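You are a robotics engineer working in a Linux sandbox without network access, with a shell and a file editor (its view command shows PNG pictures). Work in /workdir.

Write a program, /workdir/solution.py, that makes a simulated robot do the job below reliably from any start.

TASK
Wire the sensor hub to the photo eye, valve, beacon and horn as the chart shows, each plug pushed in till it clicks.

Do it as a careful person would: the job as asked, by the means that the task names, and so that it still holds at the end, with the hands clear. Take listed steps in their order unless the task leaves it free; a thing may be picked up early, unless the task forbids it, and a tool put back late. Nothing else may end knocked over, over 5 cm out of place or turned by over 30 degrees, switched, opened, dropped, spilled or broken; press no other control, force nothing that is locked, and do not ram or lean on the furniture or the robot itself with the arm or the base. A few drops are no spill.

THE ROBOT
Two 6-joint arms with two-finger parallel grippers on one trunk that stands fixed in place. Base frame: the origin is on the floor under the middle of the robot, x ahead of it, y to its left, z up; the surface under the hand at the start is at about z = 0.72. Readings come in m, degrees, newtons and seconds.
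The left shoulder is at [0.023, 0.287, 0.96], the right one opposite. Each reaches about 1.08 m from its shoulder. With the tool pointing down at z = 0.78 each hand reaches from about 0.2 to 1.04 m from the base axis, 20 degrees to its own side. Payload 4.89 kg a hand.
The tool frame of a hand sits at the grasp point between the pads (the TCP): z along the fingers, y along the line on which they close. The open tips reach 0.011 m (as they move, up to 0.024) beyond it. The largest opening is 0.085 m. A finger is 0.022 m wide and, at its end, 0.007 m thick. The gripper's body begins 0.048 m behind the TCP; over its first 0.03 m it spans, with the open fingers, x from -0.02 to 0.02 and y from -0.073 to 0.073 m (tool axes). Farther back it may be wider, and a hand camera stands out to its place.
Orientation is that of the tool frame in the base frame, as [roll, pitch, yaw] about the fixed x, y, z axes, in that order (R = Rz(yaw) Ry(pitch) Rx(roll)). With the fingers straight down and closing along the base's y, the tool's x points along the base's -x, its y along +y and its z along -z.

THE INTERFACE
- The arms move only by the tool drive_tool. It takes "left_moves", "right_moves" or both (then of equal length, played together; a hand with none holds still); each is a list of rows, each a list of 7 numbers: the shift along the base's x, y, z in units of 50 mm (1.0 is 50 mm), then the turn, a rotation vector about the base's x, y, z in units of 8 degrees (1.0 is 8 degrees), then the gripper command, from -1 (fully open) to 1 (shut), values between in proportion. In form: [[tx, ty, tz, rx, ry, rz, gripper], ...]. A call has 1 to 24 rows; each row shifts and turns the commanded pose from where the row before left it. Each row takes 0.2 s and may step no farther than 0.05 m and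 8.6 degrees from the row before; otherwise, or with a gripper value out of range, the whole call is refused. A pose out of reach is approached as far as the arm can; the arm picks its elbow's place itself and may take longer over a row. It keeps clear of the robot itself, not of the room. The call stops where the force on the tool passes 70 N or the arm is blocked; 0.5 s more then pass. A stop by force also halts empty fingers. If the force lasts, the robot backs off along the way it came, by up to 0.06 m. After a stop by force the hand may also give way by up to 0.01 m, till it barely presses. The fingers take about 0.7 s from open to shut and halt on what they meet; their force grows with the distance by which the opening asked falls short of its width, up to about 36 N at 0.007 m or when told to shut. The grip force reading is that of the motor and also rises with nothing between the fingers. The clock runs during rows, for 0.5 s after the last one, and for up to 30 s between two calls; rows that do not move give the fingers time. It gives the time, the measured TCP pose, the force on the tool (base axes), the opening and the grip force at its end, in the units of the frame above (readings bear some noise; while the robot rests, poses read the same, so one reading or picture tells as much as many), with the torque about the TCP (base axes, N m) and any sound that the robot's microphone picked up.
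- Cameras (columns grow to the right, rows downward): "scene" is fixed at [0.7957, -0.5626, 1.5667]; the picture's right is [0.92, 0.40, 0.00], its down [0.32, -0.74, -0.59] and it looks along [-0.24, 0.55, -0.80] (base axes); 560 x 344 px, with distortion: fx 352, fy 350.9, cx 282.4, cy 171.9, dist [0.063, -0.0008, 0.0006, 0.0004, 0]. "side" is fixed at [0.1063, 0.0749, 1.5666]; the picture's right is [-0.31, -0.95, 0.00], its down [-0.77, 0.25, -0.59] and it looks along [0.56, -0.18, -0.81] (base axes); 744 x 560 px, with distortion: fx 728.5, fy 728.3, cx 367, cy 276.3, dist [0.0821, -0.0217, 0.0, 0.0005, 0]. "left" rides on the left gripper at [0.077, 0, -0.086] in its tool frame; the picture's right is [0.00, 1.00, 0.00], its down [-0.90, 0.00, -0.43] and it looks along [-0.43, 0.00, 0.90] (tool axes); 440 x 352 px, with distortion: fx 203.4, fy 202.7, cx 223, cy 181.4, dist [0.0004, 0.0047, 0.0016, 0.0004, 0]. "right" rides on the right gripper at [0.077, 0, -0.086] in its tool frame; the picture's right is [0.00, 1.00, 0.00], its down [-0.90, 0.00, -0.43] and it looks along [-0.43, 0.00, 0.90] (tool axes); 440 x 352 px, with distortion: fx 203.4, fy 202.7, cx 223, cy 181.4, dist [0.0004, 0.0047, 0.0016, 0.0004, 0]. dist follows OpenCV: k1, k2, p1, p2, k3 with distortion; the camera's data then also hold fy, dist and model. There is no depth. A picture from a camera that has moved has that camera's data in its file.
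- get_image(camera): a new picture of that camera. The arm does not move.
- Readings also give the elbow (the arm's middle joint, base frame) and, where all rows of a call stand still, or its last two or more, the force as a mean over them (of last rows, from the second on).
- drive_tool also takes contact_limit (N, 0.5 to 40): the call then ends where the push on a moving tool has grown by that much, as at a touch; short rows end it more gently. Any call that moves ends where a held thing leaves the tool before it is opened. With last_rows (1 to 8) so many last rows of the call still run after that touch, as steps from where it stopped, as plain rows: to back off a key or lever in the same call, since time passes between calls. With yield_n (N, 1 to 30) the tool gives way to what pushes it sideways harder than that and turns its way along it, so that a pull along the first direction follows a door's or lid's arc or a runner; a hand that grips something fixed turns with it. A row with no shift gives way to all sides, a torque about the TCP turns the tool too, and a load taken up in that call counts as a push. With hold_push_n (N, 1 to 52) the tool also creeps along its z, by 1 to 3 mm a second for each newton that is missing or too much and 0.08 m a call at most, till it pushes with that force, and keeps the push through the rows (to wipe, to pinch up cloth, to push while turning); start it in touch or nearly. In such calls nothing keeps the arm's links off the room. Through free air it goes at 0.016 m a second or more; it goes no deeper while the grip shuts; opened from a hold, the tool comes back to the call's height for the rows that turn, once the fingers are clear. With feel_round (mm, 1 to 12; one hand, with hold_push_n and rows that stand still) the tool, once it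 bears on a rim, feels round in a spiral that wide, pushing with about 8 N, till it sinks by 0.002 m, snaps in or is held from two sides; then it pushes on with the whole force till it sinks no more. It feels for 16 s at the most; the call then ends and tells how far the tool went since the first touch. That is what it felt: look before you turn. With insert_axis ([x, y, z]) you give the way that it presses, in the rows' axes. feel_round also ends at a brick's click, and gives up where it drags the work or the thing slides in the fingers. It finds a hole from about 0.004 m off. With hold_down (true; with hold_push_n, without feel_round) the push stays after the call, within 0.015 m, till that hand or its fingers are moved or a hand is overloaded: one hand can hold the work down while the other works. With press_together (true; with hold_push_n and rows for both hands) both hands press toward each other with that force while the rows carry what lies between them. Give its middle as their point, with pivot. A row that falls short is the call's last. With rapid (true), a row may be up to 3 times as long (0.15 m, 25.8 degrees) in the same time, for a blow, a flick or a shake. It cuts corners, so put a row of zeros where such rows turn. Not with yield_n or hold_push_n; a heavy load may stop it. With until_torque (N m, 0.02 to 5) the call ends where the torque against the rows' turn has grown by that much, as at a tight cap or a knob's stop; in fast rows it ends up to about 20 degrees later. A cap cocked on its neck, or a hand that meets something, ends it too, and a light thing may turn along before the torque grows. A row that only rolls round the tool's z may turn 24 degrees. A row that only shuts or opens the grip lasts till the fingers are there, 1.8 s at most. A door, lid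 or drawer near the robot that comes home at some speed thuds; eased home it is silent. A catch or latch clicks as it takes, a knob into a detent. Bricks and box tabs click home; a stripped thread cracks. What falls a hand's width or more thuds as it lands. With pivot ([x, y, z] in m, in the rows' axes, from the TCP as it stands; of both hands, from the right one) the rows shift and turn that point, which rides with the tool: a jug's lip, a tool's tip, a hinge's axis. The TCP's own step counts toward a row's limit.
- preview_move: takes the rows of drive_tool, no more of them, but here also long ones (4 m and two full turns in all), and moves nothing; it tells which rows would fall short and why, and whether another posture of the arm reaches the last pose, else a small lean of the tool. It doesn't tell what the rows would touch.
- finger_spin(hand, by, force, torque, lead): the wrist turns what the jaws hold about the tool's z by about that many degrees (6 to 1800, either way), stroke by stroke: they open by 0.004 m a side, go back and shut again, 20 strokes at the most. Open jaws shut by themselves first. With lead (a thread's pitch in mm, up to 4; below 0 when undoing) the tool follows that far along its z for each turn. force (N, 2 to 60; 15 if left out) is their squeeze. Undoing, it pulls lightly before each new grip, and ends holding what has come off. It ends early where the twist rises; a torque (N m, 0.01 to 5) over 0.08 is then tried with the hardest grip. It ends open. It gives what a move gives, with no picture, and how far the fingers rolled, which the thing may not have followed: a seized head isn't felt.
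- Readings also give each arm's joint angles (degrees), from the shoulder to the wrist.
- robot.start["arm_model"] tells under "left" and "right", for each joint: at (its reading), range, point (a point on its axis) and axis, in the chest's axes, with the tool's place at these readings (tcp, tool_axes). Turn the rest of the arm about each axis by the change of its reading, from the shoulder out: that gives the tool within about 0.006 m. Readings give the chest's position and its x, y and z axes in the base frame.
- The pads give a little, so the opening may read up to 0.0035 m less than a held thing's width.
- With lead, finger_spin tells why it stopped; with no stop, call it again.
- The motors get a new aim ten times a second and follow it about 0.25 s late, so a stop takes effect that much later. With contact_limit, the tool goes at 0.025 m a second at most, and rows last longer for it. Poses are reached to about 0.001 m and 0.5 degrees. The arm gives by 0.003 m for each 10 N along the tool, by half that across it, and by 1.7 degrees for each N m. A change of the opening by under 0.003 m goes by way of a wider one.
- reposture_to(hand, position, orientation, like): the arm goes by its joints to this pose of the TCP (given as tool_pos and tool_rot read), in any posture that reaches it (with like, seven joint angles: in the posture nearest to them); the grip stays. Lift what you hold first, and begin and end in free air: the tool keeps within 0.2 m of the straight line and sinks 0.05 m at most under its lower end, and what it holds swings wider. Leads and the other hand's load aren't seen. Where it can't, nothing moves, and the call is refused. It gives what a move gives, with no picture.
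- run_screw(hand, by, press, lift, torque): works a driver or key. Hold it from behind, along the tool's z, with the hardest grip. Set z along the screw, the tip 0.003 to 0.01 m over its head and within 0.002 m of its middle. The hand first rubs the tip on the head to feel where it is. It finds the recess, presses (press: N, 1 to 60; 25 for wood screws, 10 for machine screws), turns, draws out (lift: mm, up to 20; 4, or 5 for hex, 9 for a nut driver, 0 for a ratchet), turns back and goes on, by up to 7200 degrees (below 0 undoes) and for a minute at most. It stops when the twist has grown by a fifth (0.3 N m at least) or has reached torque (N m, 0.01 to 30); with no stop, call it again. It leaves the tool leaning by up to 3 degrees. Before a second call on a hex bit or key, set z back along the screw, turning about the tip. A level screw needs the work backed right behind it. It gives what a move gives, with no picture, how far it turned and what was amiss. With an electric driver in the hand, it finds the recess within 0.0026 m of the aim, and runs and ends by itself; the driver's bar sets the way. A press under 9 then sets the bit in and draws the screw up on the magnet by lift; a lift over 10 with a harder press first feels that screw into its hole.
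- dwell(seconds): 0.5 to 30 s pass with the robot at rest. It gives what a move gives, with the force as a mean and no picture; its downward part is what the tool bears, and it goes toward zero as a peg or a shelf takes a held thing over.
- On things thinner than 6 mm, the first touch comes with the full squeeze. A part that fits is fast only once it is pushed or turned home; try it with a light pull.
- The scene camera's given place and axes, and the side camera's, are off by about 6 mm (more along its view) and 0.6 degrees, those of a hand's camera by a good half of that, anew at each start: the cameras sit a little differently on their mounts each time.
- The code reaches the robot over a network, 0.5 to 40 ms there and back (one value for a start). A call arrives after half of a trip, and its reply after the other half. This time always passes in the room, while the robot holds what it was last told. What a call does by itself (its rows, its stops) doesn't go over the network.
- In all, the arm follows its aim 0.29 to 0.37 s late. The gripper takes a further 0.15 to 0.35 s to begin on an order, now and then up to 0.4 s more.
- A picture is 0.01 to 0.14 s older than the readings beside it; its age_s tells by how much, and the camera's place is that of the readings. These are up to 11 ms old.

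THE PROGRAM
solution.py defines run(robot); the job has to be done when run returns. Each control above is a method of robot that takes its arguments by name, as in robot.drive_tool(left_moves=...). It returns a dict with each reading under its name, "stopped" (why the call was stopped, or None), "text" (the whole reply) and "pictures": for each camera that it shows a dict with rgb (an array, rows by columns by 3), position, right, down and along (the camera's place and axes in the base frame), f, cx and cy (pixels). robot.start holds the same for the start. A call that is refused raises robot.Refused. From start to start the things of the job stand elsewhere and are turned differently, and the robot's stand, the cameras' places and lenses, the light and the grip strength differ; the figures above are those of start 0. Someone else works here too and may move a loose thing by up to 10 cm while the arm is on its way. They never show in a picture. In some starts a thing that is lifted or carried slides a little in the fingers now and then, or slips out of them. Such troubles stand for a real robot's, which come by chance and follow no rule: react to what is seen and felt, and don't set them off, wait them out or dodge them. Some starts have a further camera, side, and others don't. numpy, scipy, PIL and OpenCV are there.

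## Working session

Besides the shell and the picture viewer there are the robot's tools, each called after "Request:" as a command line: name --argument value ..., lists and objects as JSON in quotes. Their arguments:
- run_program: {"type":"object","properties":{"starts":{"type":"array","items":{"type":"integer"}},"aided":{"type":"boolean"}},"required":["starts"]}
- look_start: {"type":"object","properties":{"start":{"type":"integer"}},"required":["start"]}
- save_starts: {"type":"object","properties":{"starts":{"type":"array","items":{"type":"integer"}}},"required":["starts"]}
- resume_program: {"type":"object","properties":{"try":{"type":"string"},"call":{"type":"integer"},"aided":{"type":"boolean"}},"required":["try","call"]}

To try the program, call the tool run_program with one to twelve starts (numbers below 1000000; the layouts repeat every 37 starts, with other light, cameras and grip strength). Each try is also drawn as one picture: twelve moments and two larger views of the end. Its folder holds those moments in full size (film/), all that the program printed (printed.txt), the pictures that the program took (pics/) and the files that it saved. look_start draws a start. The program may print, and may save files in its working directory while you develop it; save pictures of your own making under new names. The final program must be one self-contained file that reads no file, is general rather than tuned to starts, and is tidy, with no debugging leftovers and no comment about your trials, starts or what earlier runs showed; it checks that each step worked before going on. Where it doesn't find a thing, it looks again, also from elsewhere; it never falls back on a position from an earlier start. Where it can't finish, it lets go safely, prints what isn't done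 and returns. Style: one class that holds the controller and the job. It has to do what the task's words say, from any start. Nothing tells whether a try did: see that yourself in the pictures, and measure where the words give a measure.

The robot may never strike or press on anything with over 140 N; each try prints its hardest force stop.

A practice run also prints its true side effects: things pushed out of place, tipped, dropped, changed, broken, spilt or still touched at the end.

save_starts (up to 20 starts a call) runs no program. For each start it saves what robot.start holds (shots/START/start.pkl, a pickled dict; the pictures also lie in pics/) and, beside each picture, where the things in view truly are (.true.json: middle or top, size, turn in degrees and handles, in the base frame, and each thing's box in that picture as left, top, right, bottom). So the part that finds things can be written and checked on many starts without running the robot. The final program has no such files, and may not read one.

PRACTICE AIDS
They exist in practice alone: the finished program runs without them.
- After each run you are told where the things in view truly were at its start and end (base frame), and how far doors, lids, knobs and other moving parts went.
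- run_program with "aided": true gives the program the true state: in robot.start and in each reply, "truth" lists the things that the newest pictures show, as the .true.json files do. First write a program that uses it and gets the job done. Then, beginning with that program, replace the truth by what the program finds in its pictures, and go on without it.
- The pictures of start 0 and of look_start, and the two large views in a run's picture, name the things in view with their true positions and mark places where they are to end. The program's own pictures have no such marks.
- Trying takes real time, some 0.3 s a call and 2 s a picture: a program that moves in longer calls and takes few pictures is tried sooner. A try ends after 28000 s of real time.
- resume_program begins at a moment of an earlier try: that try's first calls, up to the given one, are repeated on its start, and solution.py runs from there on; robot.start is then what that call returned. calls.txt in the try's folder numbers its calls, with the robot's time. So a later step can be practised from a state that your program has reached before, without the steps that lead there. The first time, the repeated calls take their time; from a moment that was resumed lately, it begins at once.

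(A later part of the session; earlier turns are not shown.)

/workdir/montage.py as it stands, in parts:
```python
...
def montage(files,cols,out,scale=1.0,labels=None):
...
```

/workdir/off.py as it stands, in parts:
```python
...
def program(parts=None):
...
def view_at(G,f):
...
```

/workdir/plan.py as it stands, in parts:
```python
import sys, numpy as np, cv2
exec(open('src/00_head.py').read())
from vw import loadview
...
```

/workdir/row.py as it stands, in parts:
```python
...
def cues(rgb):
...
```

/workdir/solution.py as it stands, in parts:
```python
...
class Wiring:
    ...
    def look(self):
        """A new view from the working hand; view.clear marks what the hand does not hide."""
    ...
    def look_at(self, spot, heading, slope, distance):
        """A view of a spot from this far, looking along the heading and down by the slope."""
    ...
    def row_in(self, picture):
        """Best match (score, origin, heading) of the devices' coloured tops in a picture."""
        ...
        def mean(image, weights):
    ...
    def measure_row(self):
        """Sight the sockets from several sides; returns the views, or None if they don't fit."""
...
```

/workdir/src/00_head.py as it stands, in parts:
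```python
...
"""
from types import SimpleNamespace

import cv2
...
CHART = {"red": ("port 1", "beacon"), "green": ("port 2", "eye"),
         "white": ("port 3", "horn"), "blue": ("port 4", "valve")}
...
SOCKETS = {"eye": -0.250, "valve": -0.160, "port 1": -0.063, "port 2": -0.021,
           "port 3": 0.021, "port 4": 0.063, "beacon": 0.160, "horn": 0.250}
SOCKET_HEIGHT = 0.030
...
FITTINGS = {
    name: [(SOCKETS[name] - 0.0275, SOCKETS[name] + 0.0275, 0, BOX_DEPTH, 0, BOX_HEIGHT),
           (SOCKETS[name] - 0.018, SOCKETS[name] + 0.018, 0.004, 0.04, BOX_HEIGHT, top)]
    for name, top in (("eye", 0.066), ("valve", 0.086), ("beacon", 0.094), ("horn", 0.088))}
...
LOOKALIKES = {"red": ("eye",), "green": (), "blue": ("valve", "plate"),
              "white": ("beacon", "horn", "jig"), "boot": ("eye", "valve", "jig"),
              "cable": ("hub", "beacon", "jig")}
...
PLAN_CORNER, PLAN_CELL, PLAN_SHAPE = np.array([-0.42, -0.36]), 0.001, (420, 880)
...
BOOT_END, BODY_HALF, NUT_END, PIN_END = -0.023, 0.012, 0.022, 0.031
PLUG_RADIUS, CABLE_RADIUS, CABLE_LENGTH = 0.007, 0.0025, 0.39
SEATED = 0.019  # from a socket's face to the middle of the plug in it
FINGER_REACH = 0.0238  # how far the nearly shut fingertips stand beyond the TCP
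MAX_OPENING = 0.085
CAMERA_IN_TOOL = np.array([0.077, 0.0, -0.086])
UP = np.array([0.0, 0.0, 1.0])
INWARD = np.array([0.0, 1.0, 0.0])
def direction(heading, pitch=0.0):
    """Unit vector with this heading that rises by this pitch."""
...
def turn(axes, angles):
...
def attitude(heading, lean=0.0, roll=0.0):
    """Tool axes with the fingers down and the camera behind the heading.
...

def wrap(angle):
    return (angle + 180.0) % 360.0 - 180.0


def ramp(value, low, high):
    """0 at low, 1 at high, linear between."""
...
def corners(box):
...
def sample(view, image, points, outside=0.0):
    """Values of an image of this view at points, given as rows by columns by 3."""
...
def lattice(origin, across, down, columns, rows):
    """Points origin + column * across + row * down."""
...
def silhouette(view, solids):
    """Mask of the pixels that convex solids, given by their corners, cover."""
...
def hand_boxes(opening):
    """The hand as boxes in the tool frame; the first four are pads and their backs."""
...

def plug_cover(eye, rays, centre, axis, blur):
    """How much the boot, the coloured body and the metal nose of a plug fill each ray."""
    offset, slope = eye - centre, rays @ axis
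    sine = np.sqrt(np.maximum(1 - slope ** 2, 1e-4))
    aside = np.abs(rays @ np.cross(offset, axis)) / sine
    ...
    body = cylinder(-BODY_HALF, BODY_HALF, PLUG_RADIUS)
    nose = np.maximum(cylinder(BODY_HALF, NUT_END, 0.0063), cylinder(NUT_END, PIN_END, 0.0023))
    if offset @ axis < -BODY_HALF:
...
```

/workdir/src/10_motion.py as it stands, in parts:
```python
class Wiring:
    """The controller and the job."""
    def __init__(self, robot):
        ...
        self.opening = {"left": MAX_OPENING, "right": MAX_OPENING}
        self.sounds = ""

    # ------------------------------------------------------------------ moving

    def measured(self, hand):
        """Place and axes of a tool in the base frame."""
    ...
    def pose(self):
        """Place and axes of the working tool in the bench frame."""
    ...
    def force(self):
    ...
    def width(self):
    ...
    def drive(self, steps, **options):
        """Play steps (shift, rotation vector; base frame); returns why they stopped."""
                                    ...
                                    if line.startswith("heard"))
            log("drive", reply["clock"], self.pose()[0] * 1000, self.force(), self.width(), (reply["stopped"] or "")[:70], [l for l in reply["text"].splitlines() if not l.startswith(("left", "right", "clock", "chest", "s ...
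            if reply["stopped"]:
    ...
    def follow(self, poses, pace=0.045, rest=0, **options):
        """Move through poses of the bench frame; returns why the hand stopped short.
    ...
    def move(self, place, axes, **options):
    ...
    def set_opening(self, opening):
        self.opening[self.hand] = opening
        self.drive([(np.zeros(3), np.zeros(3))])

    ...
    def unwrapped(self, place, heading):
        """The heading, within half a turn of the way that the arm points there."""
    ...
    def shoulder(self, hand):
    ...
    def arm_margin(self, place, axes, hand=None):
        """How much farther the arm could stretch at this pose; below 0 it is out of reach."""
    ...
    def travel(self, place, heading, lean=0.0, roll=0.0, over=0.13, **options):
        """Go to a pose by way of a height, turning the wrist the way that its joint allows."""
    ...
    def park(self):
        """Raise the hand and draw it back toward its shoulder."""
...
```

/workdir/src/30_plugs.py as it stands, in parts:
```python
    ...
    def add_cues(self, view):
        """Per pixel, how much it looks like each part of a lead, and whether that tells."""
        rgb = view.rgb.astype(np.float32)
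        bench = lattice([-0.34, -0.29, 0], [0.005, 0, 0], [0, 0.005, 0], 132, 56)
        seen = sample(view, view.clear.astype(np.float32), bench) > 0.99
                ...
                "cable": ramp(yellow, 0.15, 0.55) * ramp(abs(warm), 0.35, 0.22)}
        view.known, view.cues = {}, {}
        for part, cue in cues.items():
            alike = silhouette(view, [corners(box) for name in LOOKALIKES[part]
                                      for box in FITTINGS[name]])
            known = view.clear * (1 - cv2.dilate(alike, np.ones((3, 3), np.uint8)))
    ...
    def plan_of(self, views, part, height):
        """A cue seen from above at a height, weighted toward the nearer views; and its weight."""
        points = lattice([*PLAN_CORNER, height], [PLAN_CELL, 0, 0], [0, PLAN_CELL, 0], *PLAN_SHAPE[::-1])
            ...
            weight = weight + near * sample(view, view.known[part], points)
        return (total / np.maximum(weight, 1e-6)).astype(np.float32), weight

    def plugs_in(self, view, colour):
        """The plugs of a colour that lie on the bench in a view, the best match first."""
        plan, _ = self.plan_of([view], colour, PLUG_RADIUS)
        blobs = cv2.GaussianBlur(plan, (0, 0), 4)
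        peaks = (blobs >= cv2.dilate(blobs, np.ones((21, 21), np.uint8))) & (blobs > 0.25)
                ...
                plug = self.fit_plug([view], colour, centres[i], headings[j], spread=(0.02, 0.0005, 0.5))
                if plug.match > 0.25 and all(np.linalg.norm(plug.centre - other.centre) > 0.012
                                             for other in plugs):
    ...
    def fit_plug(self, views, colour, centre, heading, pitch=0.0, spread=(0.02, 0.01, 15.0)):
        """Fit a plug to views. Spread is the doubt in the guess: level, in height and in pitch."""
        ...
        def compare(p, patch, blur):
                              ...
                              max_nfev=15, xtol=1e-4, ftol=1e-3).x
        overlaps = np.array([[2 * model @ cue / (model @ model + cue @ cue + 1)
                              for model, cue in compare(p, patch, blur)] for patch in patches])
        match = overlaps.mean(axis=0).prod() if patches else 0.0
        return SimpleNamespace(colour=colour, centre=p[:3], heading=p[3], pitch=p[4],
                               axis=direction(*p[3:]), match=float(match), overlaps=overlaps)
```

View /workdir/v/a.png

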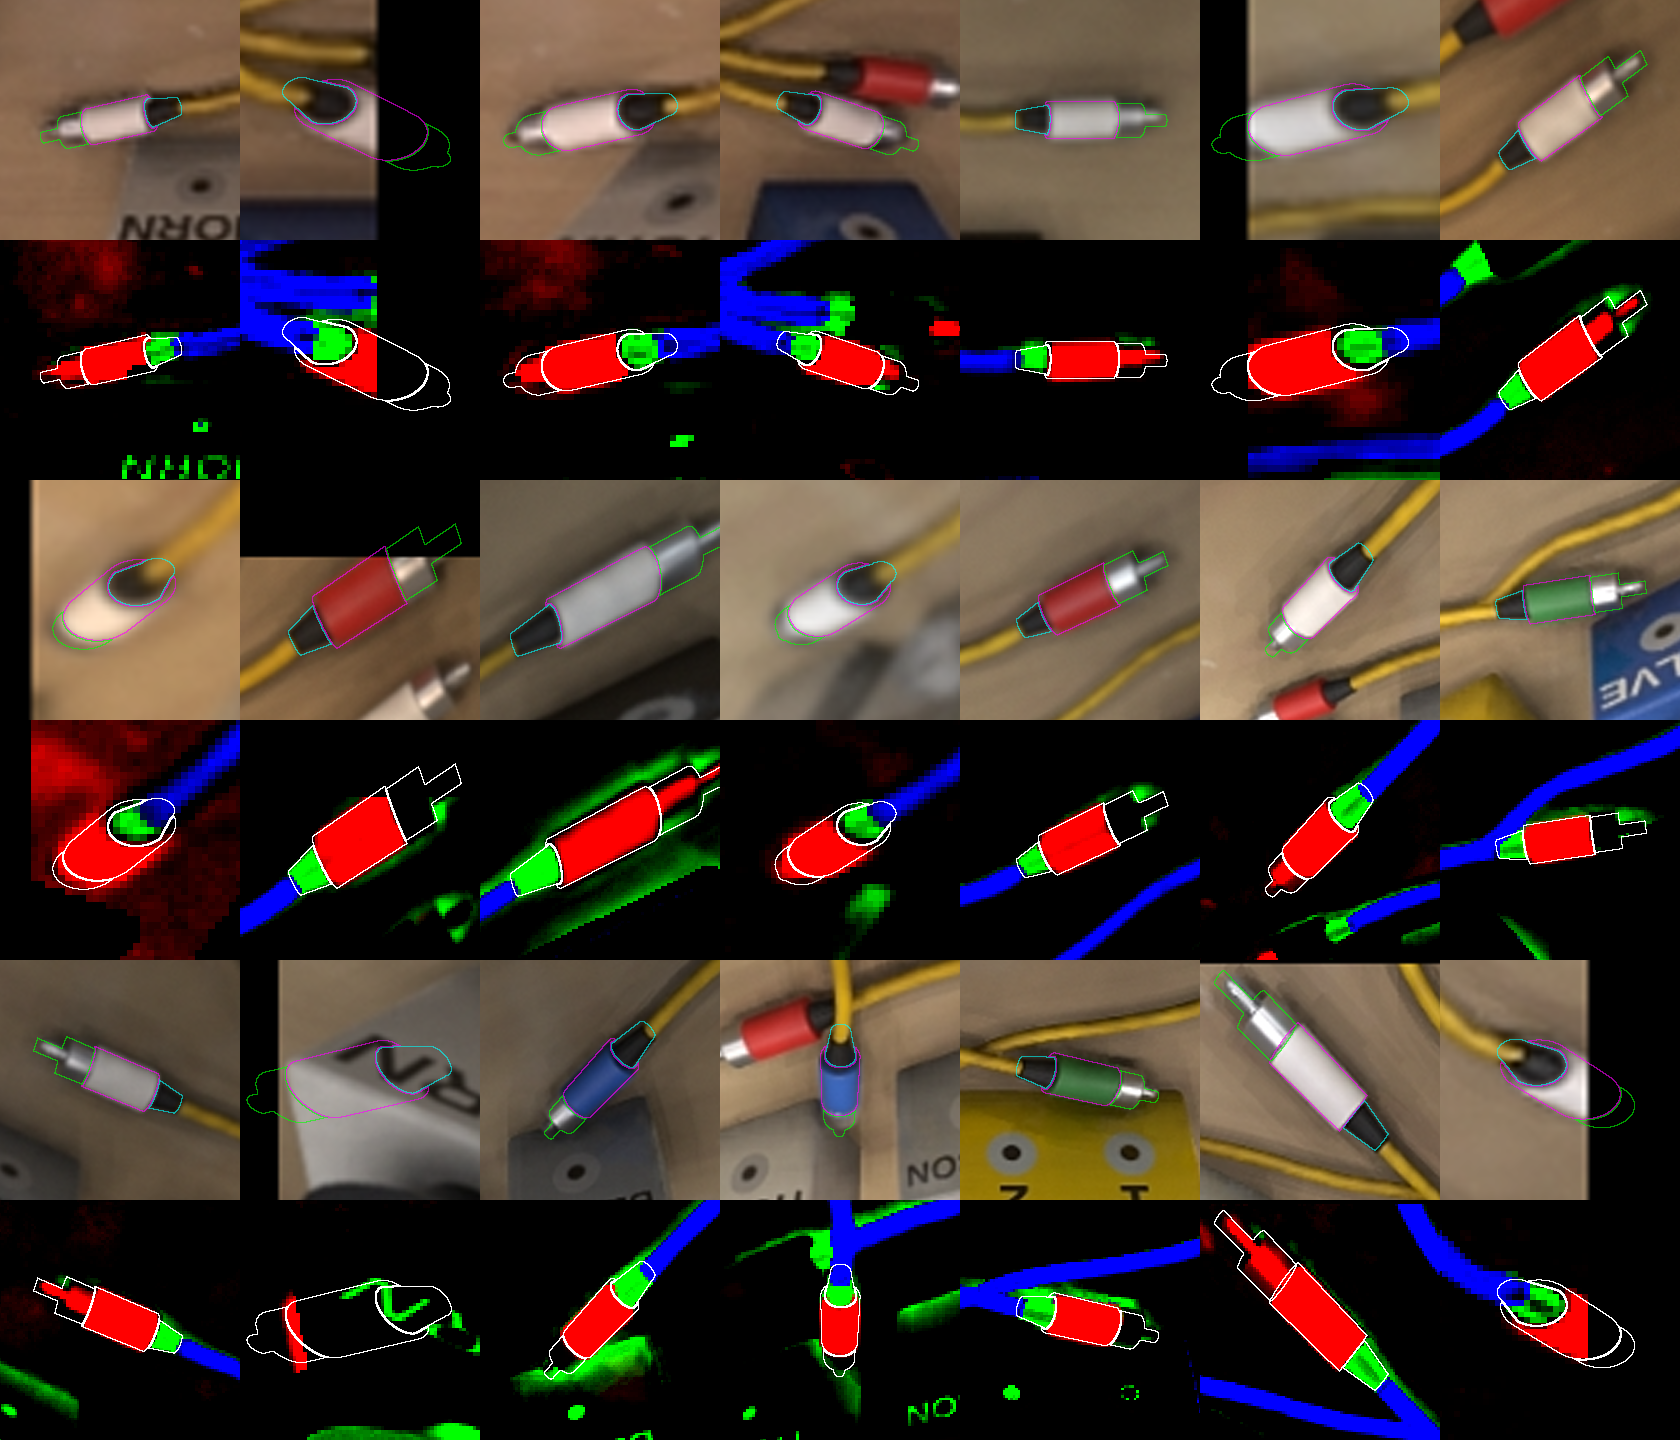

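```bash
cd /workdir && python - <<'EOF'
s=open('src/00_head.py').read()
s=s.replace("from types import SimpleNamespace\n","from functools import lru_cache\nfrom itertools import product\nfrom types import SimpleNamespace\n")
s=s.replace("0.0063), cyl","0.006), cyl")
s=s.replace('''MAX_OPENING = 0.085
''','''MAX_OPENING, PLUG_OPENING, CABLE_OPENING = 0.085, 0.022, 0.014
''')
s=s.replace('''def wrap(angle):''','''def bearing(vectors):
    return np.degrees(np.arctan2(vectors[..., 1], vectors[..., 0]))


def wrap(angle):''')
s=s.replace('''def plug_cover(''','''@lru_cache(maxsize=None)
def hand_points(opening):
    """Points all over the hand's surface, in the tool frame."""
    points = []
    for box in hand_boxes(opening):
        ticks = [np.linspace(low, high, int((high - low) / 0.007) + 2)
                 for low, high in zip(box[0::2], box[1::2])]
        grid = np.stack(np.meshgrid(*ticks), axis=-1).reshape(-1, 3)
        points.append(grid[((grid == box[0::2]) | (grid == box[1::2])).any(axis=1)])
    return np.concatenate(points)


def on_plan(plan, points):
    """Values of a plan of the bench under points."""
    cells = (np.asarray(points)[..., :2] - PLAN_CORNER) / PLAN_CELL
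    return ndimage.map_coordinates(plan, np.moveaxis(cells[..., ::-1], -1, 0), order=1)


def draw_on_plan(plan, points, width, value):
    cells = np.round((np.asarray(points)[:, :2] - PLAN_CORNER) / PLAN_CELL).astype(np.int32)
    cv2.polylines(plan, [cells], False, value, int(width / PLAN_CELL))


def plug_cover(''')
open('src/00_head.py','w').write(s)

s=open('src/10_motion.py').read()
s=s.replace('''        self.sounds = ""
''','''        self.sounds = ""
        self.wired = set()                           # sockets whose plugs have clicked
        self.setbacks = {name: 0 for name in SOCKETS}
        self.bad_grips = []                          # (place, kind) of grips that failed
''')
s=s.replace('''        self.opening[self.hand] = opening
        self.drive([(np.zeros(3), np.zeros(3))])''','''        if opening != self.opening[self.hand]:
            self.opening[self.hand] = opening
            self.drive([(np.zeros(3), np.zeros(3))])''')
s=s.replace('''[l for l in reply["text"].splitlines() if not l.startswith(("left", "right", "clock", "chest", "stopped"))])  #DBG''','''[l for l in reply["text"].splitlines() if not l.startswith(("left", "right", "clock", "chest", "stopped"))] or "")  #DBG''')
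open('src/10_motion.py','w').write(s)

s=open('src/30_plugs.py').read()
a=s.index('        overlaps = np.array'); b=s.index('        return SimpleNamespace(colour=colour')
s=s[:a]+'''        matches = []
        for patch in patches:
            pairs = compare(p, patch, blur)
            body, boot = (2 * model @ cue / (model @ model + cue @ cue + 1) for model, cue in pairs)
            seen = pairs[0][0].sum() * patch.pixel ** 2 / (4 * BODY_HALF * PLUG_RADIUS)
            matches.append(body ** 2 * np.sqrt(boot) * ramp(seen, 0.15, 0.4))
        match = np.mean(matches) if matches else 0.0
'''+s[b:]
s=s.replace(", overlaps=overlaps","")
s=s.replace("plug.match > 0.25","plug.match > 0.4")
s=s.replace('''        view.known, view.cues = {}, {}
        for part, cue in cues.items():
            alike = silhouette(view, [corners(box) for name in LOOKALIKES[part]
                                      for box in FITTINGS[name]])''','''        view.known, view.cues = {}, {}
        for part, cue in cues.items():
            alike = silhouette(view, [corners(box) for name in LOOKALIKES[part]
                                      for box in FITTINGS[name]])''')
s=s.replace('''        plan, _ = self.plan_of([view], colour, PLUG_RADIUS)
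''','''        plan = self.plan_of([view], colour, PLUG_RADIUS)
        for socket in self.wired.intersection(CHART[colour]):
            ends = self.sockets[socket] - np.outer([0.0, SEATED + BODY_HALF], INWARD)
            rays = ends - view.position
            draw_on_plan(plan, view.position + rays * (PLUG_RADIUS - view.position[2]) / rays[:, 2:], 0.024, 0)
''')
s=s.replace('''weighted toward the nearer views; and its weight."""''','''weighted toward the nearer views."""''').replace(".astype(np.float32), weight\n",".astype(np.float32)\n")
open('src/30_plugs.py','w').write(s)
EOF
cat > src/35_seek.py <<'EOF'
    def look_near(self, spot, heading):
        """A close view of a spot, from as near this heading as the arm and the fittings allow."""
        for swing, slope, distance in product((0, 20, -20, 45, -45, 70, -70, 110, -110),
                                              (68, 58, 48), (0.185, 0.21, 0.24)):
            axes = attitude(heading + swing, 73 - slope)
            place = spot - distance * direction(heading + swing, -slope) - axes @ CAMERA_IN_TOOL
            if (place[2] > 0.09 and self.arm_margin(place, axes) > 0.012
                    and self.clearance(place, axes) > 0.012):
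                break
        else:
            heading, swing, slope, distance = bearing(spot - self.shoulder(self.hand)), 0, 45, 0.32
        view = self.look_at(spot, heading + swing, slope, distance)
        self.add_cues(view)
        return view

    def survey(self, thorough):
        """Views of the whole bench, and the loose plugs in them by colour."""
        stations = [(-0.17, -0.13, 90, 72, 0.36), (0.17, -0.13, 90, 72, 0.36)]
        if self.pose()[0][0] > 0:
            stations.reverse()
        if thorough:
            stations += [(0.0, -0.24, 90, 70, 0.30), (0.30, -0.06, 20, 50, 0.30),
                         (0.10, -0.01, 90, 60, 0.26), (-0.10, -0.01, 90, 60, 0.26),
                         (-0.28, -0.06, 150, 60, 0.30)]
        views = [self.look_at(np.array([x, y, 0]), *angles) for x, y, *angles in stations]
        for view in views:
            self.add_cues(view)
        loose = {}
        for colour, sockets in CHART.items():
            wanted = len(set(sockets) - self.wired)
            found = [plug for view in views if wanted for plug in self.plugs_in(view, colour)]
            loose[colour] = []
            for plug in sorted(found, key=lambda plug: -plug.match):
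                if len(loose[colour]) < wanted and all(
                        np.linalg.norm(plug.centre - other.centre) > 0.014
                        or abs(wrap(plug.heading - other.heading)) > 40 for other in loose[colour]):
                    loose[colour].append(plug)
        log("survey", [(p.colour, (p.centre[:2] * 1000).round().tolist(), round(p.heading), round(p.match, 2)) for ps in loose.values() for p in ps])  #DBG
        return views, loose

    def inspect(self, plug):
        """The plug as two close views show it, or None; and those views."""
        swing = 60 * np.sign(wrap(90 - plug.heading) or 1)
        views, sights = [], []
        for heading in plug.heading + np.array([swing, 0, -swing]):
            view = self.look_near(plug.centre, heading)
            near = [other for other in self.plugs_in(view, plug.colour)
                    if np.linalg.norm(other.centre - plug.centre) < 0.04]
            if near:
                views.append(view)
                sights.append(min(near, key=lambda other: np.linalg.norm(other.centre - plug.centre)))
            if len(views) == 2:
                break
        else:
            return None, views
        rays = [sight.centre - view.position for sight, view in zip(sights, views)]
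        steps = np.linalg.lstsq(np.c_[rays[0], -rays[1]], views[1].position - views[0].position,
                                rcond=None)[0]
        centre = views[1].position + steps[1] * rays[1]
        found = self.fit_plug(views, plug.colour, centre, sights[1].heading)
        log("inspect", found.colour, found.centre * 1000, round(found.heading, 1), round(found.pitch, 1), round(found.match, 2), centre * 1000)  #DBG
        return (found if found.match > 0.4 and found.centre[2] > 0 else None), views

    def covered(self, plug, views):
        """Whether a cable lies across the plug's body."""
        across = np.cross(UP, plug.axis)
        top = lattice(plug.centre + PLUG_RADIUS * UP - 0.012 * plug.axis - 0.003 * across,
                      0.003 * across, 0.001 * plug.axis, 3, 25)
        return all(sample(view, view.cues["cable"], top).max() > 0.5 for view in views)

    def trace(self, cables, plug):
        """Points along the cable behind a plug, 5 mm apart, in a plan of the cables."""
        ridge = cv2.GaussianBlur(cables, (0, 0), 1.5)
        paths = (plug.centre + BOOT_END * plug.axis)[None, None]
        headings, scores = np.array([plug.heading + 180]), np.zeros(1)
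        bends = np.array([-15, -8, -3, 0, 3, 8, 15])
        for _ in range(34):
            turned = (headings[:, None] + bends).ravel()
            angles = np.radians(turned)
            ends = paths[:, -1].repeat(len(bends), axis=0) + 0.005 * np.c_[
                np.cos(angles), np.sin(angles), 0 * angles]
            totals = (scores[:, None] - 0.002 * bends ** 2).ravel() + on_plan(ridge, ends)
            order = np.argsort(-totals)
            keys = np.round(np.c_[ends[order, :2] / 0.001, turned[order] / 4])
            kept = order[np.sort(np.unique(keys, axis=0, return_index=True)[1])[:120]]
            paths = np.concatenate([paths[kept // len(bends)], ends[kept, None]], axis=1)
            headings, scores = turned[kept], totals[kept]
        return paths[0] * [1, 1, 0]

    def room_beside(self, cables, path, others):
        """A plan of the distance to the nearest plug or cable, this stretch of cable apart."""
        taken = (cables > 0.4).astype(np.uint8)
        draw_on_plan(taken, path, 0.009, 0)
        taken = cv2.morphologyEx(taken, cv2.MORPH_OPEN, np.ones((2, 2), np.uint8))
        for plug in others:
            draw_on_plan(taken, plug.centre + np.outer([-0.018, 0.022], plug.axis), 0.014, 1)
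        return cv2.distanceTransform(1 - taken, cv2.DIST_L2, 5) * PLAN_CELL

EOF
cat > src/40_plan.py <<'EOF'
    # ---------------------------------------------------------------- planning

    def gap(self, points):
        """Least distance from points to the fittings and seated plugs, as seen from above."""
        boxes = np.array([box for boxes in FITTINGS.values() for box in boxes]
                         + [(SOCKETS[name] - 0.007, SOCKETS[name] + 0.007, -0.045, 0, 0, 0.037)
                            for name in self.wired])
        boxes[:, 4] = -1
        near = np.all((boxes[:, 0::2] < points.max(axis=0) + 0.03)
                      & (boxes[:, 1::2] > points.min(axis=0) - 0.03), axis=1)
        outside = np.maximum(boxes[near, 0::2] - points[:, None], points[:, None] - boxes[near, 1::2])
        return np.linalg.norm(np.maximum(outside, 0), axis=2).min(initial=0.03)

    def clearance(self, place, axes, opening=PLUG_OPENING):
        return self.gap(place + hand_points(opening) @ axes.T)

    def tip_height(self, place, axes, opening):
        return (place + hand_points(opening) @ axes.T)[:, 2].min()

    def seat_pose(self, socket, offset, lean):
        """Tool pose that seats a plug held at this offset and lean, or None."""
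        poses = []
        for roll in (0, 10, -10, 20, -20, 30, -30):
            axes = attitude(90, lean, roll)
            place = self.sockets[socket] - SEATED * INWARD - axes @ offset
            margin = self.arm_margin(place + 0.005 * INWARD, axes)
            if margin > 0.012 and self.clearance(place, axes) > 0.001:
                poses.append(SimpleNamespace(place=place, axes=axes, roll=roll, margin=margin))
                if margin > 0.03:
                    break
        return max(poses, key=lambda pose: pose.margin, default=None)

    def plug_grip(self, plug, socket, others):
        """Tool pose that takes a plug by its body so that it can be seated, or None."""
        if any(np.linalg.norm(plug.centre - place) < 0.008 and kind == "plug"
               for place, kind in self.bad_grips):
            return None
        across = np.cross(UP, plug.axis)
        fingers = plug.centre + np.array([x * plug.axis + y * across for x in (-0.009, 0, 0.009)
                                          for y in (-0.015, 0.015)])
        for other in others:
            spine = other.centre + np.outer(np.linspace(-0.018, 0.02, 9), other.axis)
            if np.linalg.norm((fingers[:, None] - spine)[..., :2], axis=2).min() < 0.010:
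                return None
        grips = []
        for lean in (8, 3, 13, 18, 23):
            seat = self.seat_pose(socket, 0.018 * UP, lean)
            for roll in (0, 7, -7, 14, -14) if seat else ():
                axes = attitude(plug.heading, plug.pitch + lean, roll)
                place = plug.centre - (FINGER_REACH - 0.006) * axes[:, 2]
                short = max(0.001 - self.tip_height(place, axes, PLUG_OPENING), 0)
                place = place - short * axes[:, 2]
                margin = min(self.arm_margin(place, axes), self.arm_margin(place + 0.07 * UP, axes))
                if short < 0.004 and margin > 0.012:
                    gap = self.clearance(place, axes)
                    cost = (short / 0.003 + abs(lean - 8) / 30 + ramp(gap, 0.006, 0.0)
                            + ramp(min(margin, seat.margin), 0.035, 0.012))
                    if gap > 0.002:
                        grips.append(SimpleNamespace(place=place, axes=axes, cost=cost, roll=roll,
                                                     lean=plug.pitch + lean))
        return min(grips, key=lambda grip: grip.cost, default=None)

    def cable_grip(self, path, cables, room):
        """Tool pose that takes a cable as near its plug as there is room, or None."""
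        options = []
        for index in np.arange(3, len(path) - 2, 0.5):
            first = int(index)
            spot = path[first] + (index - first) * (path[first + 1] - path[first])
            stretch = path[first - 2:first + 3]
            if on_plan(cables, stretch).mean() < 0.3:
                continue
            cost = (0.005 * index + 0.15 * ramp(on_plan(room, stretch).min(), 0.016, 0.004)
                    + sum(0.15 for place, kind in self.bad_grips
                          if kind == "cable" and np.linalg.norm(place - spot) < 0.012))
            along = bearing(stretch[0] - stretch[-1])
            options += [(cost + 0.001 * (lean + abs(skew)) + 0.0001 * flip, index, spot, along,
                         along + flip + skew, lean)
                        for flip, skew, lean in product((0, 180), (0, 8, -8, 16, -16, 26, -26), (0, 8, 15))]
        for _, index, spot, along, heading, lean in sorted(options, key=lambda option: option[0]):
            axes = attitude(heading, lean)
            place = spot - (FINGER_REACH - CABLE_RADIUS) * axes[:, 2]
            place[2] -= self.tip_height(place, axes, CABLE_OPENING)
            if (min(self.arm_margin(place, axes), self.arm_margin(place + 0.1 * UP, axes)) > 0.008
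                    and self.clearance(place, axes, CABLE_OPENING) > 0.002):
                return SimpleNamespace(place=place, axes=axes, heading=heading, lean=lean, spot=spot,
                                       along=along, lever=0.005 * index - BOOT_END)
        return None

    def free_places(self, plug, root, room, socket):
        """Places and headings where a plug would lie easy to take, the best first.

        Its cable is to come from the root, a point that stays where it is.
        """
        places = lattice([-0.28, -0.24, PLUG_RADIUS], [0.01, 0, 0], [0, 0.01, 0], 55, 17).reshape(-1, 3)
        away = (places - root) * [1, 1, 0]
        length = np.linalg.norm(away, axis=1)
        spines = places[:, None] + (away / np.maximum(length, 1e-6)[:, None])[:, None] * np.linspace(
            -0.04, 0.035, 6)[:, None]
        shift = np.linalg.norm(places - plug.centre, axis=1)
        slack = np.linalg.norm(plug.centre - root) - length
        cost = (shift + 0.15 * ramp(on_plan(room, spines).min(axis=1), 0.03, 0.005)
                + 0.3 * ramp(shift, 0.035, 0.0) + 2 * np.maximum(slack - 0.03, 0)
                + 2 * np.maximum(-slack, 0) + 0.0005 * abs(wrap(bearing(away) - plug.heading)))
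        for name in self.wired.intersection(CHART[plug.colour]):
            span = np.linalg.norm(places - self.sockets[name] + 0.07 * INWARD, axis=1)
            cost += 10 * np.maximum(span - CABLE_LENGTH + 0.03, 0)
        for i in np.argsort(cost)[:150]:
            heading = bearing(away[i])
            axes = attitude(heading, 15)
            place = places[i] - 0.018 * axes[:, 2]
            if (self.arm_margin(place, axes) > 0.02 and self.clearance(place, axes) > 0.015
                    and abs(wrap(heading - bearing(place - self.shoulder(self.hand)))) < 140):
                yield places[i], heading

    def sockets_for(self, plugs, colour):
        """(plug, socket)s for the loose plugs of a lead, such that it ends with no loop in it."""
        free = sorted(set(CHART[colour]) - self.wired, key=SOCKETS.get)
        if len(plugs) == 2:
            one, two = plugs
            chord = bearing(two.centre - one.centre)
            winding = (self.unwrapped(one.centre, one.heading) - self.unwrapped(two.centre, two.heading)
                       + wrap(two.heading - chord) - wrap(one.heading + 180 - chord))
            return list(zip(plugs, free if winding > 0 else free[::-1]))
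        return [(plug, free[0] if plug.axis[0] < 0 else free[-1]) for plug in plugs]

    def next_task(self, loose):
        """The (plug, socket) to see to next: leads near the devices first, easy ends first."""
        tasks = []
        for colour, plugs in loose.items():
            for plug, socket in self.sockets_for(plugs, colour):
                others = [other for some in loose.values() for other in some if other is not plug]
                cost = (0.6 * self.setbacks[socket]
                        - 1.5 * ramp(max(end.centre[1] for end in plugs), -0.2, -0.02)
                        - 0.8 * len(self.wired.intersection(CHART[colour]))
                        - 0.3 * sum(np.linalg.norm(end.centre - self.sockets[socket])
                                    for end in plugs if end is not plug)
                        + (0.0 if self.plug_grip(plug, socket, others) else 0.5))
                tasks.append((cost, plug, socket, others))
        return min(tasks, key=lambda task: task[0])[1:] if tasks else None

EOF
cat > src/50_act.py <<'EOF'
    # ---------------------------------------------------------------- handling

    def let_go(self, opening):
        """Ease off, open the fingers and lift them clear."""
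        place, axes = self.pose()
        if np.linalg.norm(self.force()) > 3:
            self.move(place, axes)
        self.set_opening(opening)
        self.follow([(place - 0.02 * axes[:, 2], axes),
                     (np.append((place - 0.02 * axes[:, 2])[:2], max(place[2] + 0.02, 0.12)), axes)])

    def come_down(self, grip, heading, roll, opening, beyond):
        """Lower the open fingers to a grip, feeling the way; returns how far they stay short."""
        self.set_opening(opening)
        free = grip.place - 0.02 * grip.axes[:, 2]
        low = self.clearance(free, grip.axes, opening) > 0.012 and self.gap(self.pose()[0][None] * [1, 1, 0]) > 0.029
        self.travel(free + 0.035 * UP, heading, grip.lean, roll, over=0.09 if low else 0.125)
        if not self.move(free, grip.axes, contact_limit=5, pace=0.01):
            self.move(grip.place + beyond * grip.axes[:, 2], grip.axes, contact_limit=3, pace=0.003)
        return (grip.place - self.pose()[0]) @ grip.axes[:, 2]

    def take_plug(self, plug, grip):
        """Grip a plug; returns its offset and lean in the hand, or None."""
        short = self.come_down(grip, plug.heading, grip.roll, PLUG_OPENING, 0.0)
        place, axes = self.pose()
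        offset = (plug.centre - place) @ axes * [1, 0, 1]
        log("take", round(short * 1000, 1), offset * 1000, grip.lean, grip.roll)  #DBG
        if offset[2] < FINGER_REACH - 0.001:
            self.set_opening(0.0)
            if 0.0115 < self.width() < 0.016:
                place, axes = self.pose()
                axis = plug.axis @ axes
                return SimpleNamespace(colour=plug.colour, offset=(plug.centre - place) @ axes * [1, 0, 1],
                                       lean=np.degrees(np.arctan2(axis[2], -axis[0])))
        self.bad_grips.append((plug.centre, "plug"))
        self.let_go(PLUG_OPENING)
        return None

    def held_plug(self, hold):
        """The plug in the hand, fitted to a new view."""
        view = self.look()
        self.add_cues(view)
        place, axes = self.pose()
        axis = axes @ direction(180, hold.lean)
        plug = self.fit_plug([view], hold.colour, place + axes @ hold.offset, bearing(axis),
                             np.degrees(np.arcsin(axis[2])), spread=(0.002, 0.002, 3))
        log("held", ((plug.centre - place) @ axes - hold.offset) * 1000, (plug.axis - axis) @ axes, round(plug.match, 2))  #DBG
        return plug

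    def carry(self, hold, socket):
        """Bring the held plug before its socket; returns the pose that seats it, or None."""
        seat = self.seat_pose(socket, hold.offset, hold.lean)
        if seat is None:
            return None
        place, axes = self.pose()
        backward = -direction(self.heading())
        nose = place + axes @ hold.offset - np.outer([0.0, BODY_HALF, PIN_END], backward)
        back = next((step for step in (0.0, 0.015, 0.03) if self.gap(nose + step * backward) > 0.012), 0.045)
        high = 0.09
        poses = [(place + 0.004 * UP + back * backward, axes),
                 (np.append((place + back * backward)[:2], high), axes)]
        if self.follow(poses, contact_limit=6, pace=0.02):
            return None
        if self.travel(seat.place - 0.04 * INWARD + 0.02 * UP, 90, hold.lean, seat.roll, over=high,
                       contact_limit=6):
            return None
        if self.move(seat.place - 0.019 * INWARD, seat.axes, contact_limit=6, pace=0.01, rest=2):
            return None
        return seat if self.width() > 0.0115 else None

    def push_home(self, seat):
        """Push the plug into the socket before it; returns whether it clicked."""
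        self.sounds = ""
        self.move(seat.place + 0.004 * INWARD, seat.axes, contact_limit=20, pace=0.002)
        if "snap" not in self.sounds:
            place, axes = self.pose()
            self.move(place - 0.002 * INWARD, axes)
            self.drive([(np.zeros(3), np.zeros(3))] * 10, hold_push_n=20, feel_round=6,
                       insert_axis=(self.axes @ INWARD).tolist())
            self.aim[self.hand] = self.measured(self.hand)
        log("pushed", (self.pose()[0] - seat.place) * 1000, self.sounds)  #DBG
        return "snap" in self.sounds and "pop" not in self.sounds

    def put_down(self, hold):
        """Lay the held plug on the bench in front of the devices."""
        place, axes = self.pose()
        if self.width() > 0.003:
            if place[1] > -0.09:
                self.move(place - 0.02 * INWARD, axes, contact_limit=8, pace=0.01)
                self.move(np.array([place[0], -0.1, place[2] + 0.01]), axes, contact_limit=8, pace=0.02)
            place, axes = self.pose()
            place[2] -= self.tip_height(place, axes, PLUG_OPENING) - 0.002
            self.move(place, axes, contact_limit=3, pace=0.005)
        self.let_go(PLUG_OPENING)

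    def plug_in(self, plug, grip, socket):
        """Take a plug and seat it; returns whether it clicked."""
        hold = self.take_plug(plug, grip)
        if hold is None:
            return False
        self.held_plug(hold)  #DBG
        seat = self.carry(hold, socket)
        if seat and self.held_plug(hold).match > 0.2 and self.push_home(seat):
            self.let_go(PLUG_OPENING)
            self.wired.add(socket)
            return True
        self.put_down(hold)
        return False

    def draw_out(self, plug, socket, views, others):
        """Move a plug that can't be gripped where it lies into the open, by its cable."""
        cables = self.plan_of(views, "cable", 0.003)
        path = self.trace(cables, plug)
        room = self.room_beside(cables, path, others)
        grip = self.cable_grip(path, cables, room)
        if grip is None:
            return False
        for centre, heading in self.free_places(plug, path[-1], room, socket):
            swing = wrap(heading - grip.along)
            axes = turn("z", swing) @ grip.axes
            goal = centre * [1, 1, 0] - grip.lever * direction(heading) + turn("z", swing) @ (grip.place - grip.spot)
            stroke = 0.4 * grip.lever * direction(heading)
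            turned = self.unwrapped(goal, grip.heading + swing) - self.unwrapped(grip.place, grip.heading)
            if (abs(turned) < 150 and self.arm_margin(goal + stroke + 0.1 * UP, axes) > 0.005
                    and min(self.clearance(goal + step, axes, CABLE_OPENING) for step in (0, stroke)) > 0.004):
                break
        else:
            return False
        note("draw", cables=cables, path=path, grip=grip, centre=centre, heading=heading, goal=goal)  #DBG
        log("draw_out", grip.spot * 1000, round(grip.heading), grip.lean, round(grip.lever * 1000), "to", centre * 1000, round(heading))  #DBG
        self.bad_grips.append((grip.spot, "cable"))
        if self.come_down(grip, grip.heading, 0, CABLE_OPENING, 0.0015) < 0.004:
            self.set_opening(0.0)
        if not 0.002 < self.width() < 0.0075:
            self.let_go(CABLE_OPENING)
            return False
        place = self.pose()[0] + 0.006 * UP
        backward = -direction(grip.along)
        back = 0.0
        while back < 0.05 and self.clearance(place + (back + 0.01) * backward, grip.axes, CABLE_OPENING) > 0.003:
            back += 0.01
        poses = [(place, grip.axes), (place + back * backward, grip.axes)]
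        high = grip.place[2] + np.clip(0.02 + 0.5 * grip.lever, 0.045, 0.1)
        start, end = (np.append(point[:2], high) for point in (poses[1][0], goal + stroke))
        if min(self.clearance(start + part * (end - start), turn("z", part * swing) @ grip.axes, CABLE_OPENING)
               for part in np.linspace(0, 1, 12)) < 0.003:
            start[2] = end[2] = high = 0.125
        stopped = (self.follow(poses + [(start, grip.axes)], contact_limit=5, pace=0.02)
                   or self.travel(end, grip.heading + swing, grip.lean, over=high, contact_limit=5)
                   or self.move(goal + 0.004 * UP, axes, contact_limit=4, pace=0.01))
        self.let_go(CABLE_OPENING)
        return not stopped

EOF
cat > src/60_job.py <<'EOF'
    # ----------------------------------------------------------------- the job

    def find_row(self):
        """Set the bench frame on the row of devices; returns whether it was found."""
        _, origin, heading = max((self.row_in(picture) for picture in self.robot.start["pictures"].values()),
                                 key=lambda match: match[0])
        if origin is None:
            return False
        self.origin, self.axes = origin, turn("z", heading)
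        self.hand = "left"
        self.park()
        self.hand = "right"
        return self.measure_row()

    def unseated(self):
        """The sockets, thought wired, in which a close look shows no plug pushed home."""
        views = [self.look_at(np.array([x, -SEATED, SOCKET_HEIGHT]), 90, 70, 0.21) for x in (0.2, 0.0, -0.2)]
        for view in views:
            self.add_cues(view)
        loose = set()
        for colour, sockets in CHART.items():
            for socket in self.wired.intersection(sockets):
                centre = self.sockets[socket] - SEATED * INWARD
                view = min(views, key=lambda view: abs(view.position[0] - centre[0]))
                plug = self.fit_plug([view], colour, centre, 90, spread=(0.005, 0.0003, 1))
                log("seated", socket, (plug.centre - centre) * 1000, round(plug.heading), round(plug.match, 2))  #DBG
                if plug.match < 0.3 or np.linalg.norm(plug.centre - centre) > 0.004:
                    loose.add(socket)
        return loose

    def attend(self, plug, socket, others, views):
        """Seat a plug, or else bring it where it can be taken."""
        log("TASK", plug.colour, socket, plug.centre * 1000)  #DBG
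        seen, close = self.inspect(plug)
        if seen is None:
            self.setbacks[socket] += 1
            return
        grip = None if self.covered(seen, close) else self.plug_grip(seen, socket, others)
        if not (self.plug_in(seen, grip, socket) if grip else self.draw_out(seen, socket, views + close, others)):
            self.setbacks[socket] += 1
            log("SETBACK", socket)  #DBG
        elif not grip:
            self.setbacks[socket] += 0.25

    def work(self):
        if not self.find_row():
            print("Not done: the hub and its sockets were not found.")
            return
        self.set_opening(PLUG_OPENING)
        for _ in range(24):
            if len(self.wired) == len(SOCKETS):
                self.wired -= self.unseated()
                if len(self.wired) == len(SOCKETS):
                    break
            for thorough in (False, True):
                views, loose = self.survey(thorough)
                task = self.next_task(loose)
                if task:
                    self.attend(*task, views)
                    break
            else:
                break
        self.park()
        missing = [name for name in SOCKETS if name not in self.wired]
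        print(f"Not done: no plug in {', '.join(missing)}." if missing else "All eight plugs clicked home.")
        summary(self)  #DBG


def run(robot):
    Wiring(robot).work()
EOF
cat > src/dbg.py <<'EOF'
import pickle, time
np.set_printoptions(precision=1, suppress=True, linewidth=250)
VERBOSE = False
_T0 = time.time()
def log(*a):
    with open("log.txt", "a") as f:
        print(*a, file=f)
_K = [0]
def keep(job, view):
    _K[0] += 1
    log("VIEW", _K[0])
    d = dict(view.__dict__); d["state"] = dict(origin=job.origin, axes=job.axes, mount=job.mount, pose=job.pose(), width=job.width(), sockets=job.sockets, wired=set(job.wired), readings={k: v for k, v in job.readings.items() if k not in ("pictures",)})
    pickle.dump(d, open(f"view{_K[0]:03d}.pkl", "wb"))
def note(name, **d):
    pickle.dump(d, open(f"{name}{_K[0]:03d}.pkl", "wb"))
def summary(job):
    print("setbacks", {k: v for k, v in job.setbacks.items() if v}, "clock", job.readings["clock"], "views", _K[0])


EOF
cat > build.sh <<'EOF'
#!/bin/bash
cd /workdir
cat src/00_head.py src/dbg.py $(ls src/[1-9]*.py) > solution.py && python -m py_compile solution.py && python -m pyflakes solution.py 2>/dev/null; wc -l solution.py
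EOF
chmod +x build.sh; ./build.sh
cat > t_plan.py <<'EOF'
import os,sys,time
from off import *
from montage import montage
np.set_printoptions(precision=1,suppress=True,linewidth=200)
G=program(); ims=[]
for s in [1,2,3,4,8,14,19,20,24,35]:
    views=[]
    for k in (7,8,9):
        job,v=view_at(G,f'runs/008_start{s}/view{k:03d}.pkl'); job.add_cues(v); views.append(v)
    it=iter([views[0],views[2]]); job.look_at=lambda *a:next(it)
    t=time.time(); _,loose=job.survey(False); t1=time.time(); task=job.next_task(loose); print(s,'first',task[0].colour,task[1],round(t1-t,1),round(time.time()-t1,1))
    cables=job.plan_of(views,'cable',0.003); im=np.dstack([cables*120]*3).astype(np.uint8)
    px=lambda p:tuple(((p[:2]-G['PLAN_CORNER'])*1000).round().astype(int).tolist())
    allp=[p for ps in loose.values() for p in ps]
    for b in sum(G['FITTINGS'].values(),[]): cv2.rectangle(im,px(np.array([b[0],b[2]])),px(np.array([b[1],b[3]])),(90,60,0),1)
    for c,ps in loose.items():
        for p,sock in job.sockets_for(ps,c):
            others=[o for o in allp if o is not p]
            g=job.plug_grip(p,sock,others); col=dict(red=(0,0,255),green=(0,200,0),blue=(255,80,0),white=(255,255,255))[c]
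            cv2.line(im,px(p.centre-.02*p.axis),px(p.centre+.02*p.axis),col,9)
            if g: print('   ',c,sock,p.centre[:2]*1000,'lean',round(g.lean),'roll',g.roll,'cost',round(g.cost,2)); continue
            t=time.time(); path=job.trace(cables,p); room=job.room_beside(cables,path,others); g=job.cable_grip(path,cables,room)
            cv2.polylines(im,[np.array([px(q) for q in path])],False,col,1)
            fp=next(job.free_places(p,path[-1],room,sock),None)
            print('   ',c,sock,p.centre[:2]*1000,'CABLE',g and (round(g.lever*1000),round(g.heading),g.lean),fp,round(time.time()-t,1))
            if g: a=G['direction'](g.heading+90)*0.014; cv2.line(im,px(g.spot-a),px(g.spot+a),(0,255,255),3)
            if fp: a=G['direction'](fp[1])*0.02; cv2.arrowedLine(im,px(fp[0]-a),px(fp[0]+a),col,2)
    ims.append(im[::-1][:380].copy())
montage(ims,2,'v/a.png',1.0,[1,2,3,4,8,14,19,20,24,35])
EOF
python t_plan.py
```

```text
1120 solution.py
1 first white port 3 1.5 0.2
    red beacon [ 280.1 -129. ] lean 8 roll 0 cost 0.62
    red port 1 [-159.5  -98.1] lean 3 roll 0 cost 0.41
    green port 2 [ 315.1 -187.8] lean 8 roll 0 cost 0.5
    green eye [-126.3 -176.1] lean 8 roll 0 cost 0.51
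    white port 3 [-151.1  -63.8] lean 8 roll -7 cost 1.56
    white horn [289.7 -27.1] CABLE (128, 29, 15) (array([ 0.3, -0.1,  0. ]), np.float64(-27.68693302813016)) 0.5
    blue port 4 [ 160.7 -165.8] lean 8 roll 0 cost 0.46
    blue valve [-277.3 -114. ] lean 3 roll 0 cost 0.32
2 first red beacon 1.3 0.2
    red beacon [239.9  -6.7] CABLE (133, 4, 0) (array([ 0.2, -0.1,  0. ]), np.float64(-24.34131309581756)) 0.4
    red port 1 [-200.9  -17.8] CABLE (85, 177, 0) (array([-0.2, -0.1,  0. ]), np.float64(-163.40111799176412)) 0.1
    green port 2 [ 165.4 -214.5] lean 3 roll 0 cost 0.34
    green eye [-276.4 -201.1] lean 3 roll 0 cost 0.33
    white horn [ 282.5 -144.9] lean 3 roll 0 cost 0.35
    white port 3 [-157.   -84.2] lean 3 roll 0 cost 0.35
    blue port 4 [ 176.8 -167.4] lean 3 roll 0 cost 0.33
    blue valve [-264.7 -152.1] lean 3 roll 0 cost 0.32
3 first red port 1 1.4 0.1
    red beacon [ 303.6 -105.4] CABLE (63, -7, 15) (array([ 0.2, -0.2,  0. ]), np.float64(-31.558558188399815)) 0.1
    red port 1 [-133.6  -62.2] lean 3 roll 0 cost 0.35
    green port 2 [ 234.8 -225.3] lean 3 roll 0 cost 0.37
    green eye [-206.6 -218.6] lean 3 roll 0 cost 0.38
    white port 3 [-246.9  -26.8] CABLE (138, -172, 0) (array([-0.3, -0.1,  0. ]), np.float64(-163.64670736304487)) 1.5
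    white horn [193.8 -15.6] CABLE (78, 3, 0) (array([ 0.2, -0.1,  0. ]), np.float64(-34.98114658967755)) 0.2
    blue valve [-301.4 -188.3] lean 3 roll 0 cost 0.31
    blue port 4 [ 139.1 -156.4] lean 3 roll 0 cost 0.35
4 first white horn 1.4 0.2
    red beacon [246.6  -5.5] CABLE (133, -3, 0) (array([ 0.2, -0.1,  0. ]), np.float64(-26.497555607814128)) 1.4
    red port 1 [-193.   -30.5] CABLE (83, -174, 0) (array([-0.2, -0.1,  0. ]), np.float64(-151.34569251820486)) 0.5
    green eye [-123.5 -217.9] lean 3 roll 0 cost 0.39
    green port 2 [ 318.  -215.1] lean 3 roll 0 cost 0.36
    white port 3 [-283.4  -56.3] lean 3 roll 0 cost 0.49
    white horn [156.9 -41.9] lean 23 roll 0 cost 2.3
    blue valve [-169.7 -150.6] lean 3 roll 0 cost 0.34
    blue port 4 [267.6 -89.5] lean 3 roll 0 cost 0.34
8 first red port 1 1.8 0.2
    red port 1 [ -77.2 -117.5] lean 3 roll 0 cost 0.35
    red beacon [342.1  10.8] CABLE (53, 160, 8) (array([ 0.3, -0.2,  0. ]), np.float64(-52.39754666986202)) 1.2
    green port 2 [ 376.4 -146.4] CABLE (70, -12, 8) (array([ 0.3, -0.2,  0. ]), np.float64(-67.47979183851618)) 0.1
    green eye [-43.8 -12.2] CABLE (128, 167, 15) (array([-0.1, -0.1,  0. ]), np.float64(-172.5822626341893)) 1.0
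    white port 3 [-213.9  -57. ] lean 3 roll 0 cost 0.35
    white horn [217.2 -44.8] lean 18 roll 0 cost 1.94
    blue port 4 [ 170.3 -142.2] lean 3 roll 0 cost 0.33
    blue valve [-272.  -152.6] lean 3 roll 0 cost 0.33
14 first blue port 4 1.7 0.2
    red beacon [ 291.4 -134.9] lean 8 roll 0 cost 0.82
    red port 1 [-132.7  -17.6] CABLE (56, 140, 15) (array([-0.1, -0.1,  0. ]), np.float64(-169.15825703564482)) 0.1
    green port 2 [ 233.2 -211.4] lean 3 roll 0 cost 0.41
    green eye [-208.1 -209.1] lean 3 roll 0 cost 0.42
    white port 3 [-301.9  -84. ] lean 3 roll 0 cost 0.44
    white horn [136.8 -38.5] lean 23 roll 0 cost 1.82
    blue port 4 [ 136.6 -149.3] lean 8 roll 0 cost 0.47
    blue valve [-283.7  -21.8] CABLE (76, 172, 0) (array([-0.3, -0.1,  0. ]), np.float64(-158.58381344330184)) 0.3
19 first blue valve 1.8 0.2
    red beacon [286.9 -84.6] lean 3 roll 0 cost 0.34
    red port 1 [-138.2  -20.7] CABLE (40, 157, 8) (array([-0.1, -0.1,  0. ]), np.float64(177.4604662615838)) 0.1
    green port 2 [ 300.4 -251.3] lean 3 roll 0 cost 0.35
    green eye [-139.4 -210.4] lean 3 roll 0 cost 0.37
    white port 3 [-119.3 -238.8] CABLE (93, -139, 0) (array([-0.2, -0.2,  0. ]), np.float64(-155.1017680018706)) 0.1
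    white horn [-236.2  -35.8] CABLE (70, 150, 15) (array([-0.2, -0.1,  0. ]), np.float64(-173.40662832004574)) 0.4
    blue valve [-263.8  -99.4] lean 3 roll 0 cost 0.33
    blue port 4 [142.5 -18.1] CABLE (43, 30, 8) (array([ 0.1, -0.1,  0. ]), np.float64(-3.4993705199486507)) 0.1
20 first green eye 1.5 0.2
    red beacon [222.6 -16.9] CABLE (106, 4, 0) (array([ 0.1, -0.1,  0. ]), np.float64(-47.10134592928669)) 0.6
    red port 1 [-217.7  -29.2] CABLE (76, 151, 15) (array([-0.2, -0.1,  0. ]), np.float64(-168.76235706657963)) 1.2
    green port 2 [ 300. -125.] lean 3 roll 0 cost 0.35
    green eye [-127.   -16.9] lean 8 roll -7 cost 1.83
    white port 3 [-245.1 -116.5] lean 3 roll 0 cost 0.35
    white horn [190.9 -55.4] CABLE (40, 19, 0) (array([ 0.2, -0.1,  0. ]), np.float64(-12.984181706604653)) 0.0
    blue port 4 [ 289.  -236.3] lean 3 roll 0 cost 0.34
    blue valve [-144.8 -152.2] lean 3 roll 0 cost 0.35
24 first red beacon 1.6 0.1
    red beacon [ 271.6 -135. ] lean 3 roll 0 cost 0.33
    red port 1 [-160.9  -48.2] CABLE (38, 172, 0) (array([-0.2, -0.1,  0. ]), np.float64(-165.13602199353943)) 0.0
    green port 2 [ 296.7 -255.2] lean 3 roll 0 cost 0.36
    green eye [-141.7 -197.2] lean 3 roll 0 cost 0.38
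    white horn [281.1 -11.6] CABLE (76, 7, 0) (array([ 0.3, -0.1,  0. ]), np.float64(-15.519443514007024)) 0.2
    white port 3 [-153.2  -31.3] CABLE (38, 150, 0) (array([-0.2, -0.1,  0. ]), np.float64(-165.37021108195984)) 0.1
    blue valve [-257. -125.] lean 3 roll 0 cost 0.31
    blue port 4 [174.6 -62. ] lean 3 roll 7 cost 1.7
35 first blue valve 1.8 0.2
    red port 1 [-229.4  -15.3] CABLE (115, -180, 0) (array([-0.2, -0.1,  0. ]), np.float64(-163.5535137603616)) 0.7
    red beacon [211.1 -38. ] CABLE (98, 1, 0) (array([ 0.2, -0.1,  0. ]), np.float64(-15.30538347862833)) 0.4
    green eye [-108.8 -261.2] lean 3 roll 0 cost 0.4
    green port 2 [ 318.9 -147.9] lean 3 roll 0 cost 0.36
    white port 3 [-241.9 -101.5] lean 3 roll 0 cost 0.34
    white horn [200.7 -80.1] lean 3 roll 0 cost 0.34
    blue valve [-161.1 -174.8] lean 3 roll 0 cost 0.34
    blue port 4 [205.7  -9.2] CABLE (118, 45, 0) (array([ 0.2, -0.1,  0. ]), np.float64(16.045709989301407)) 0.1
```

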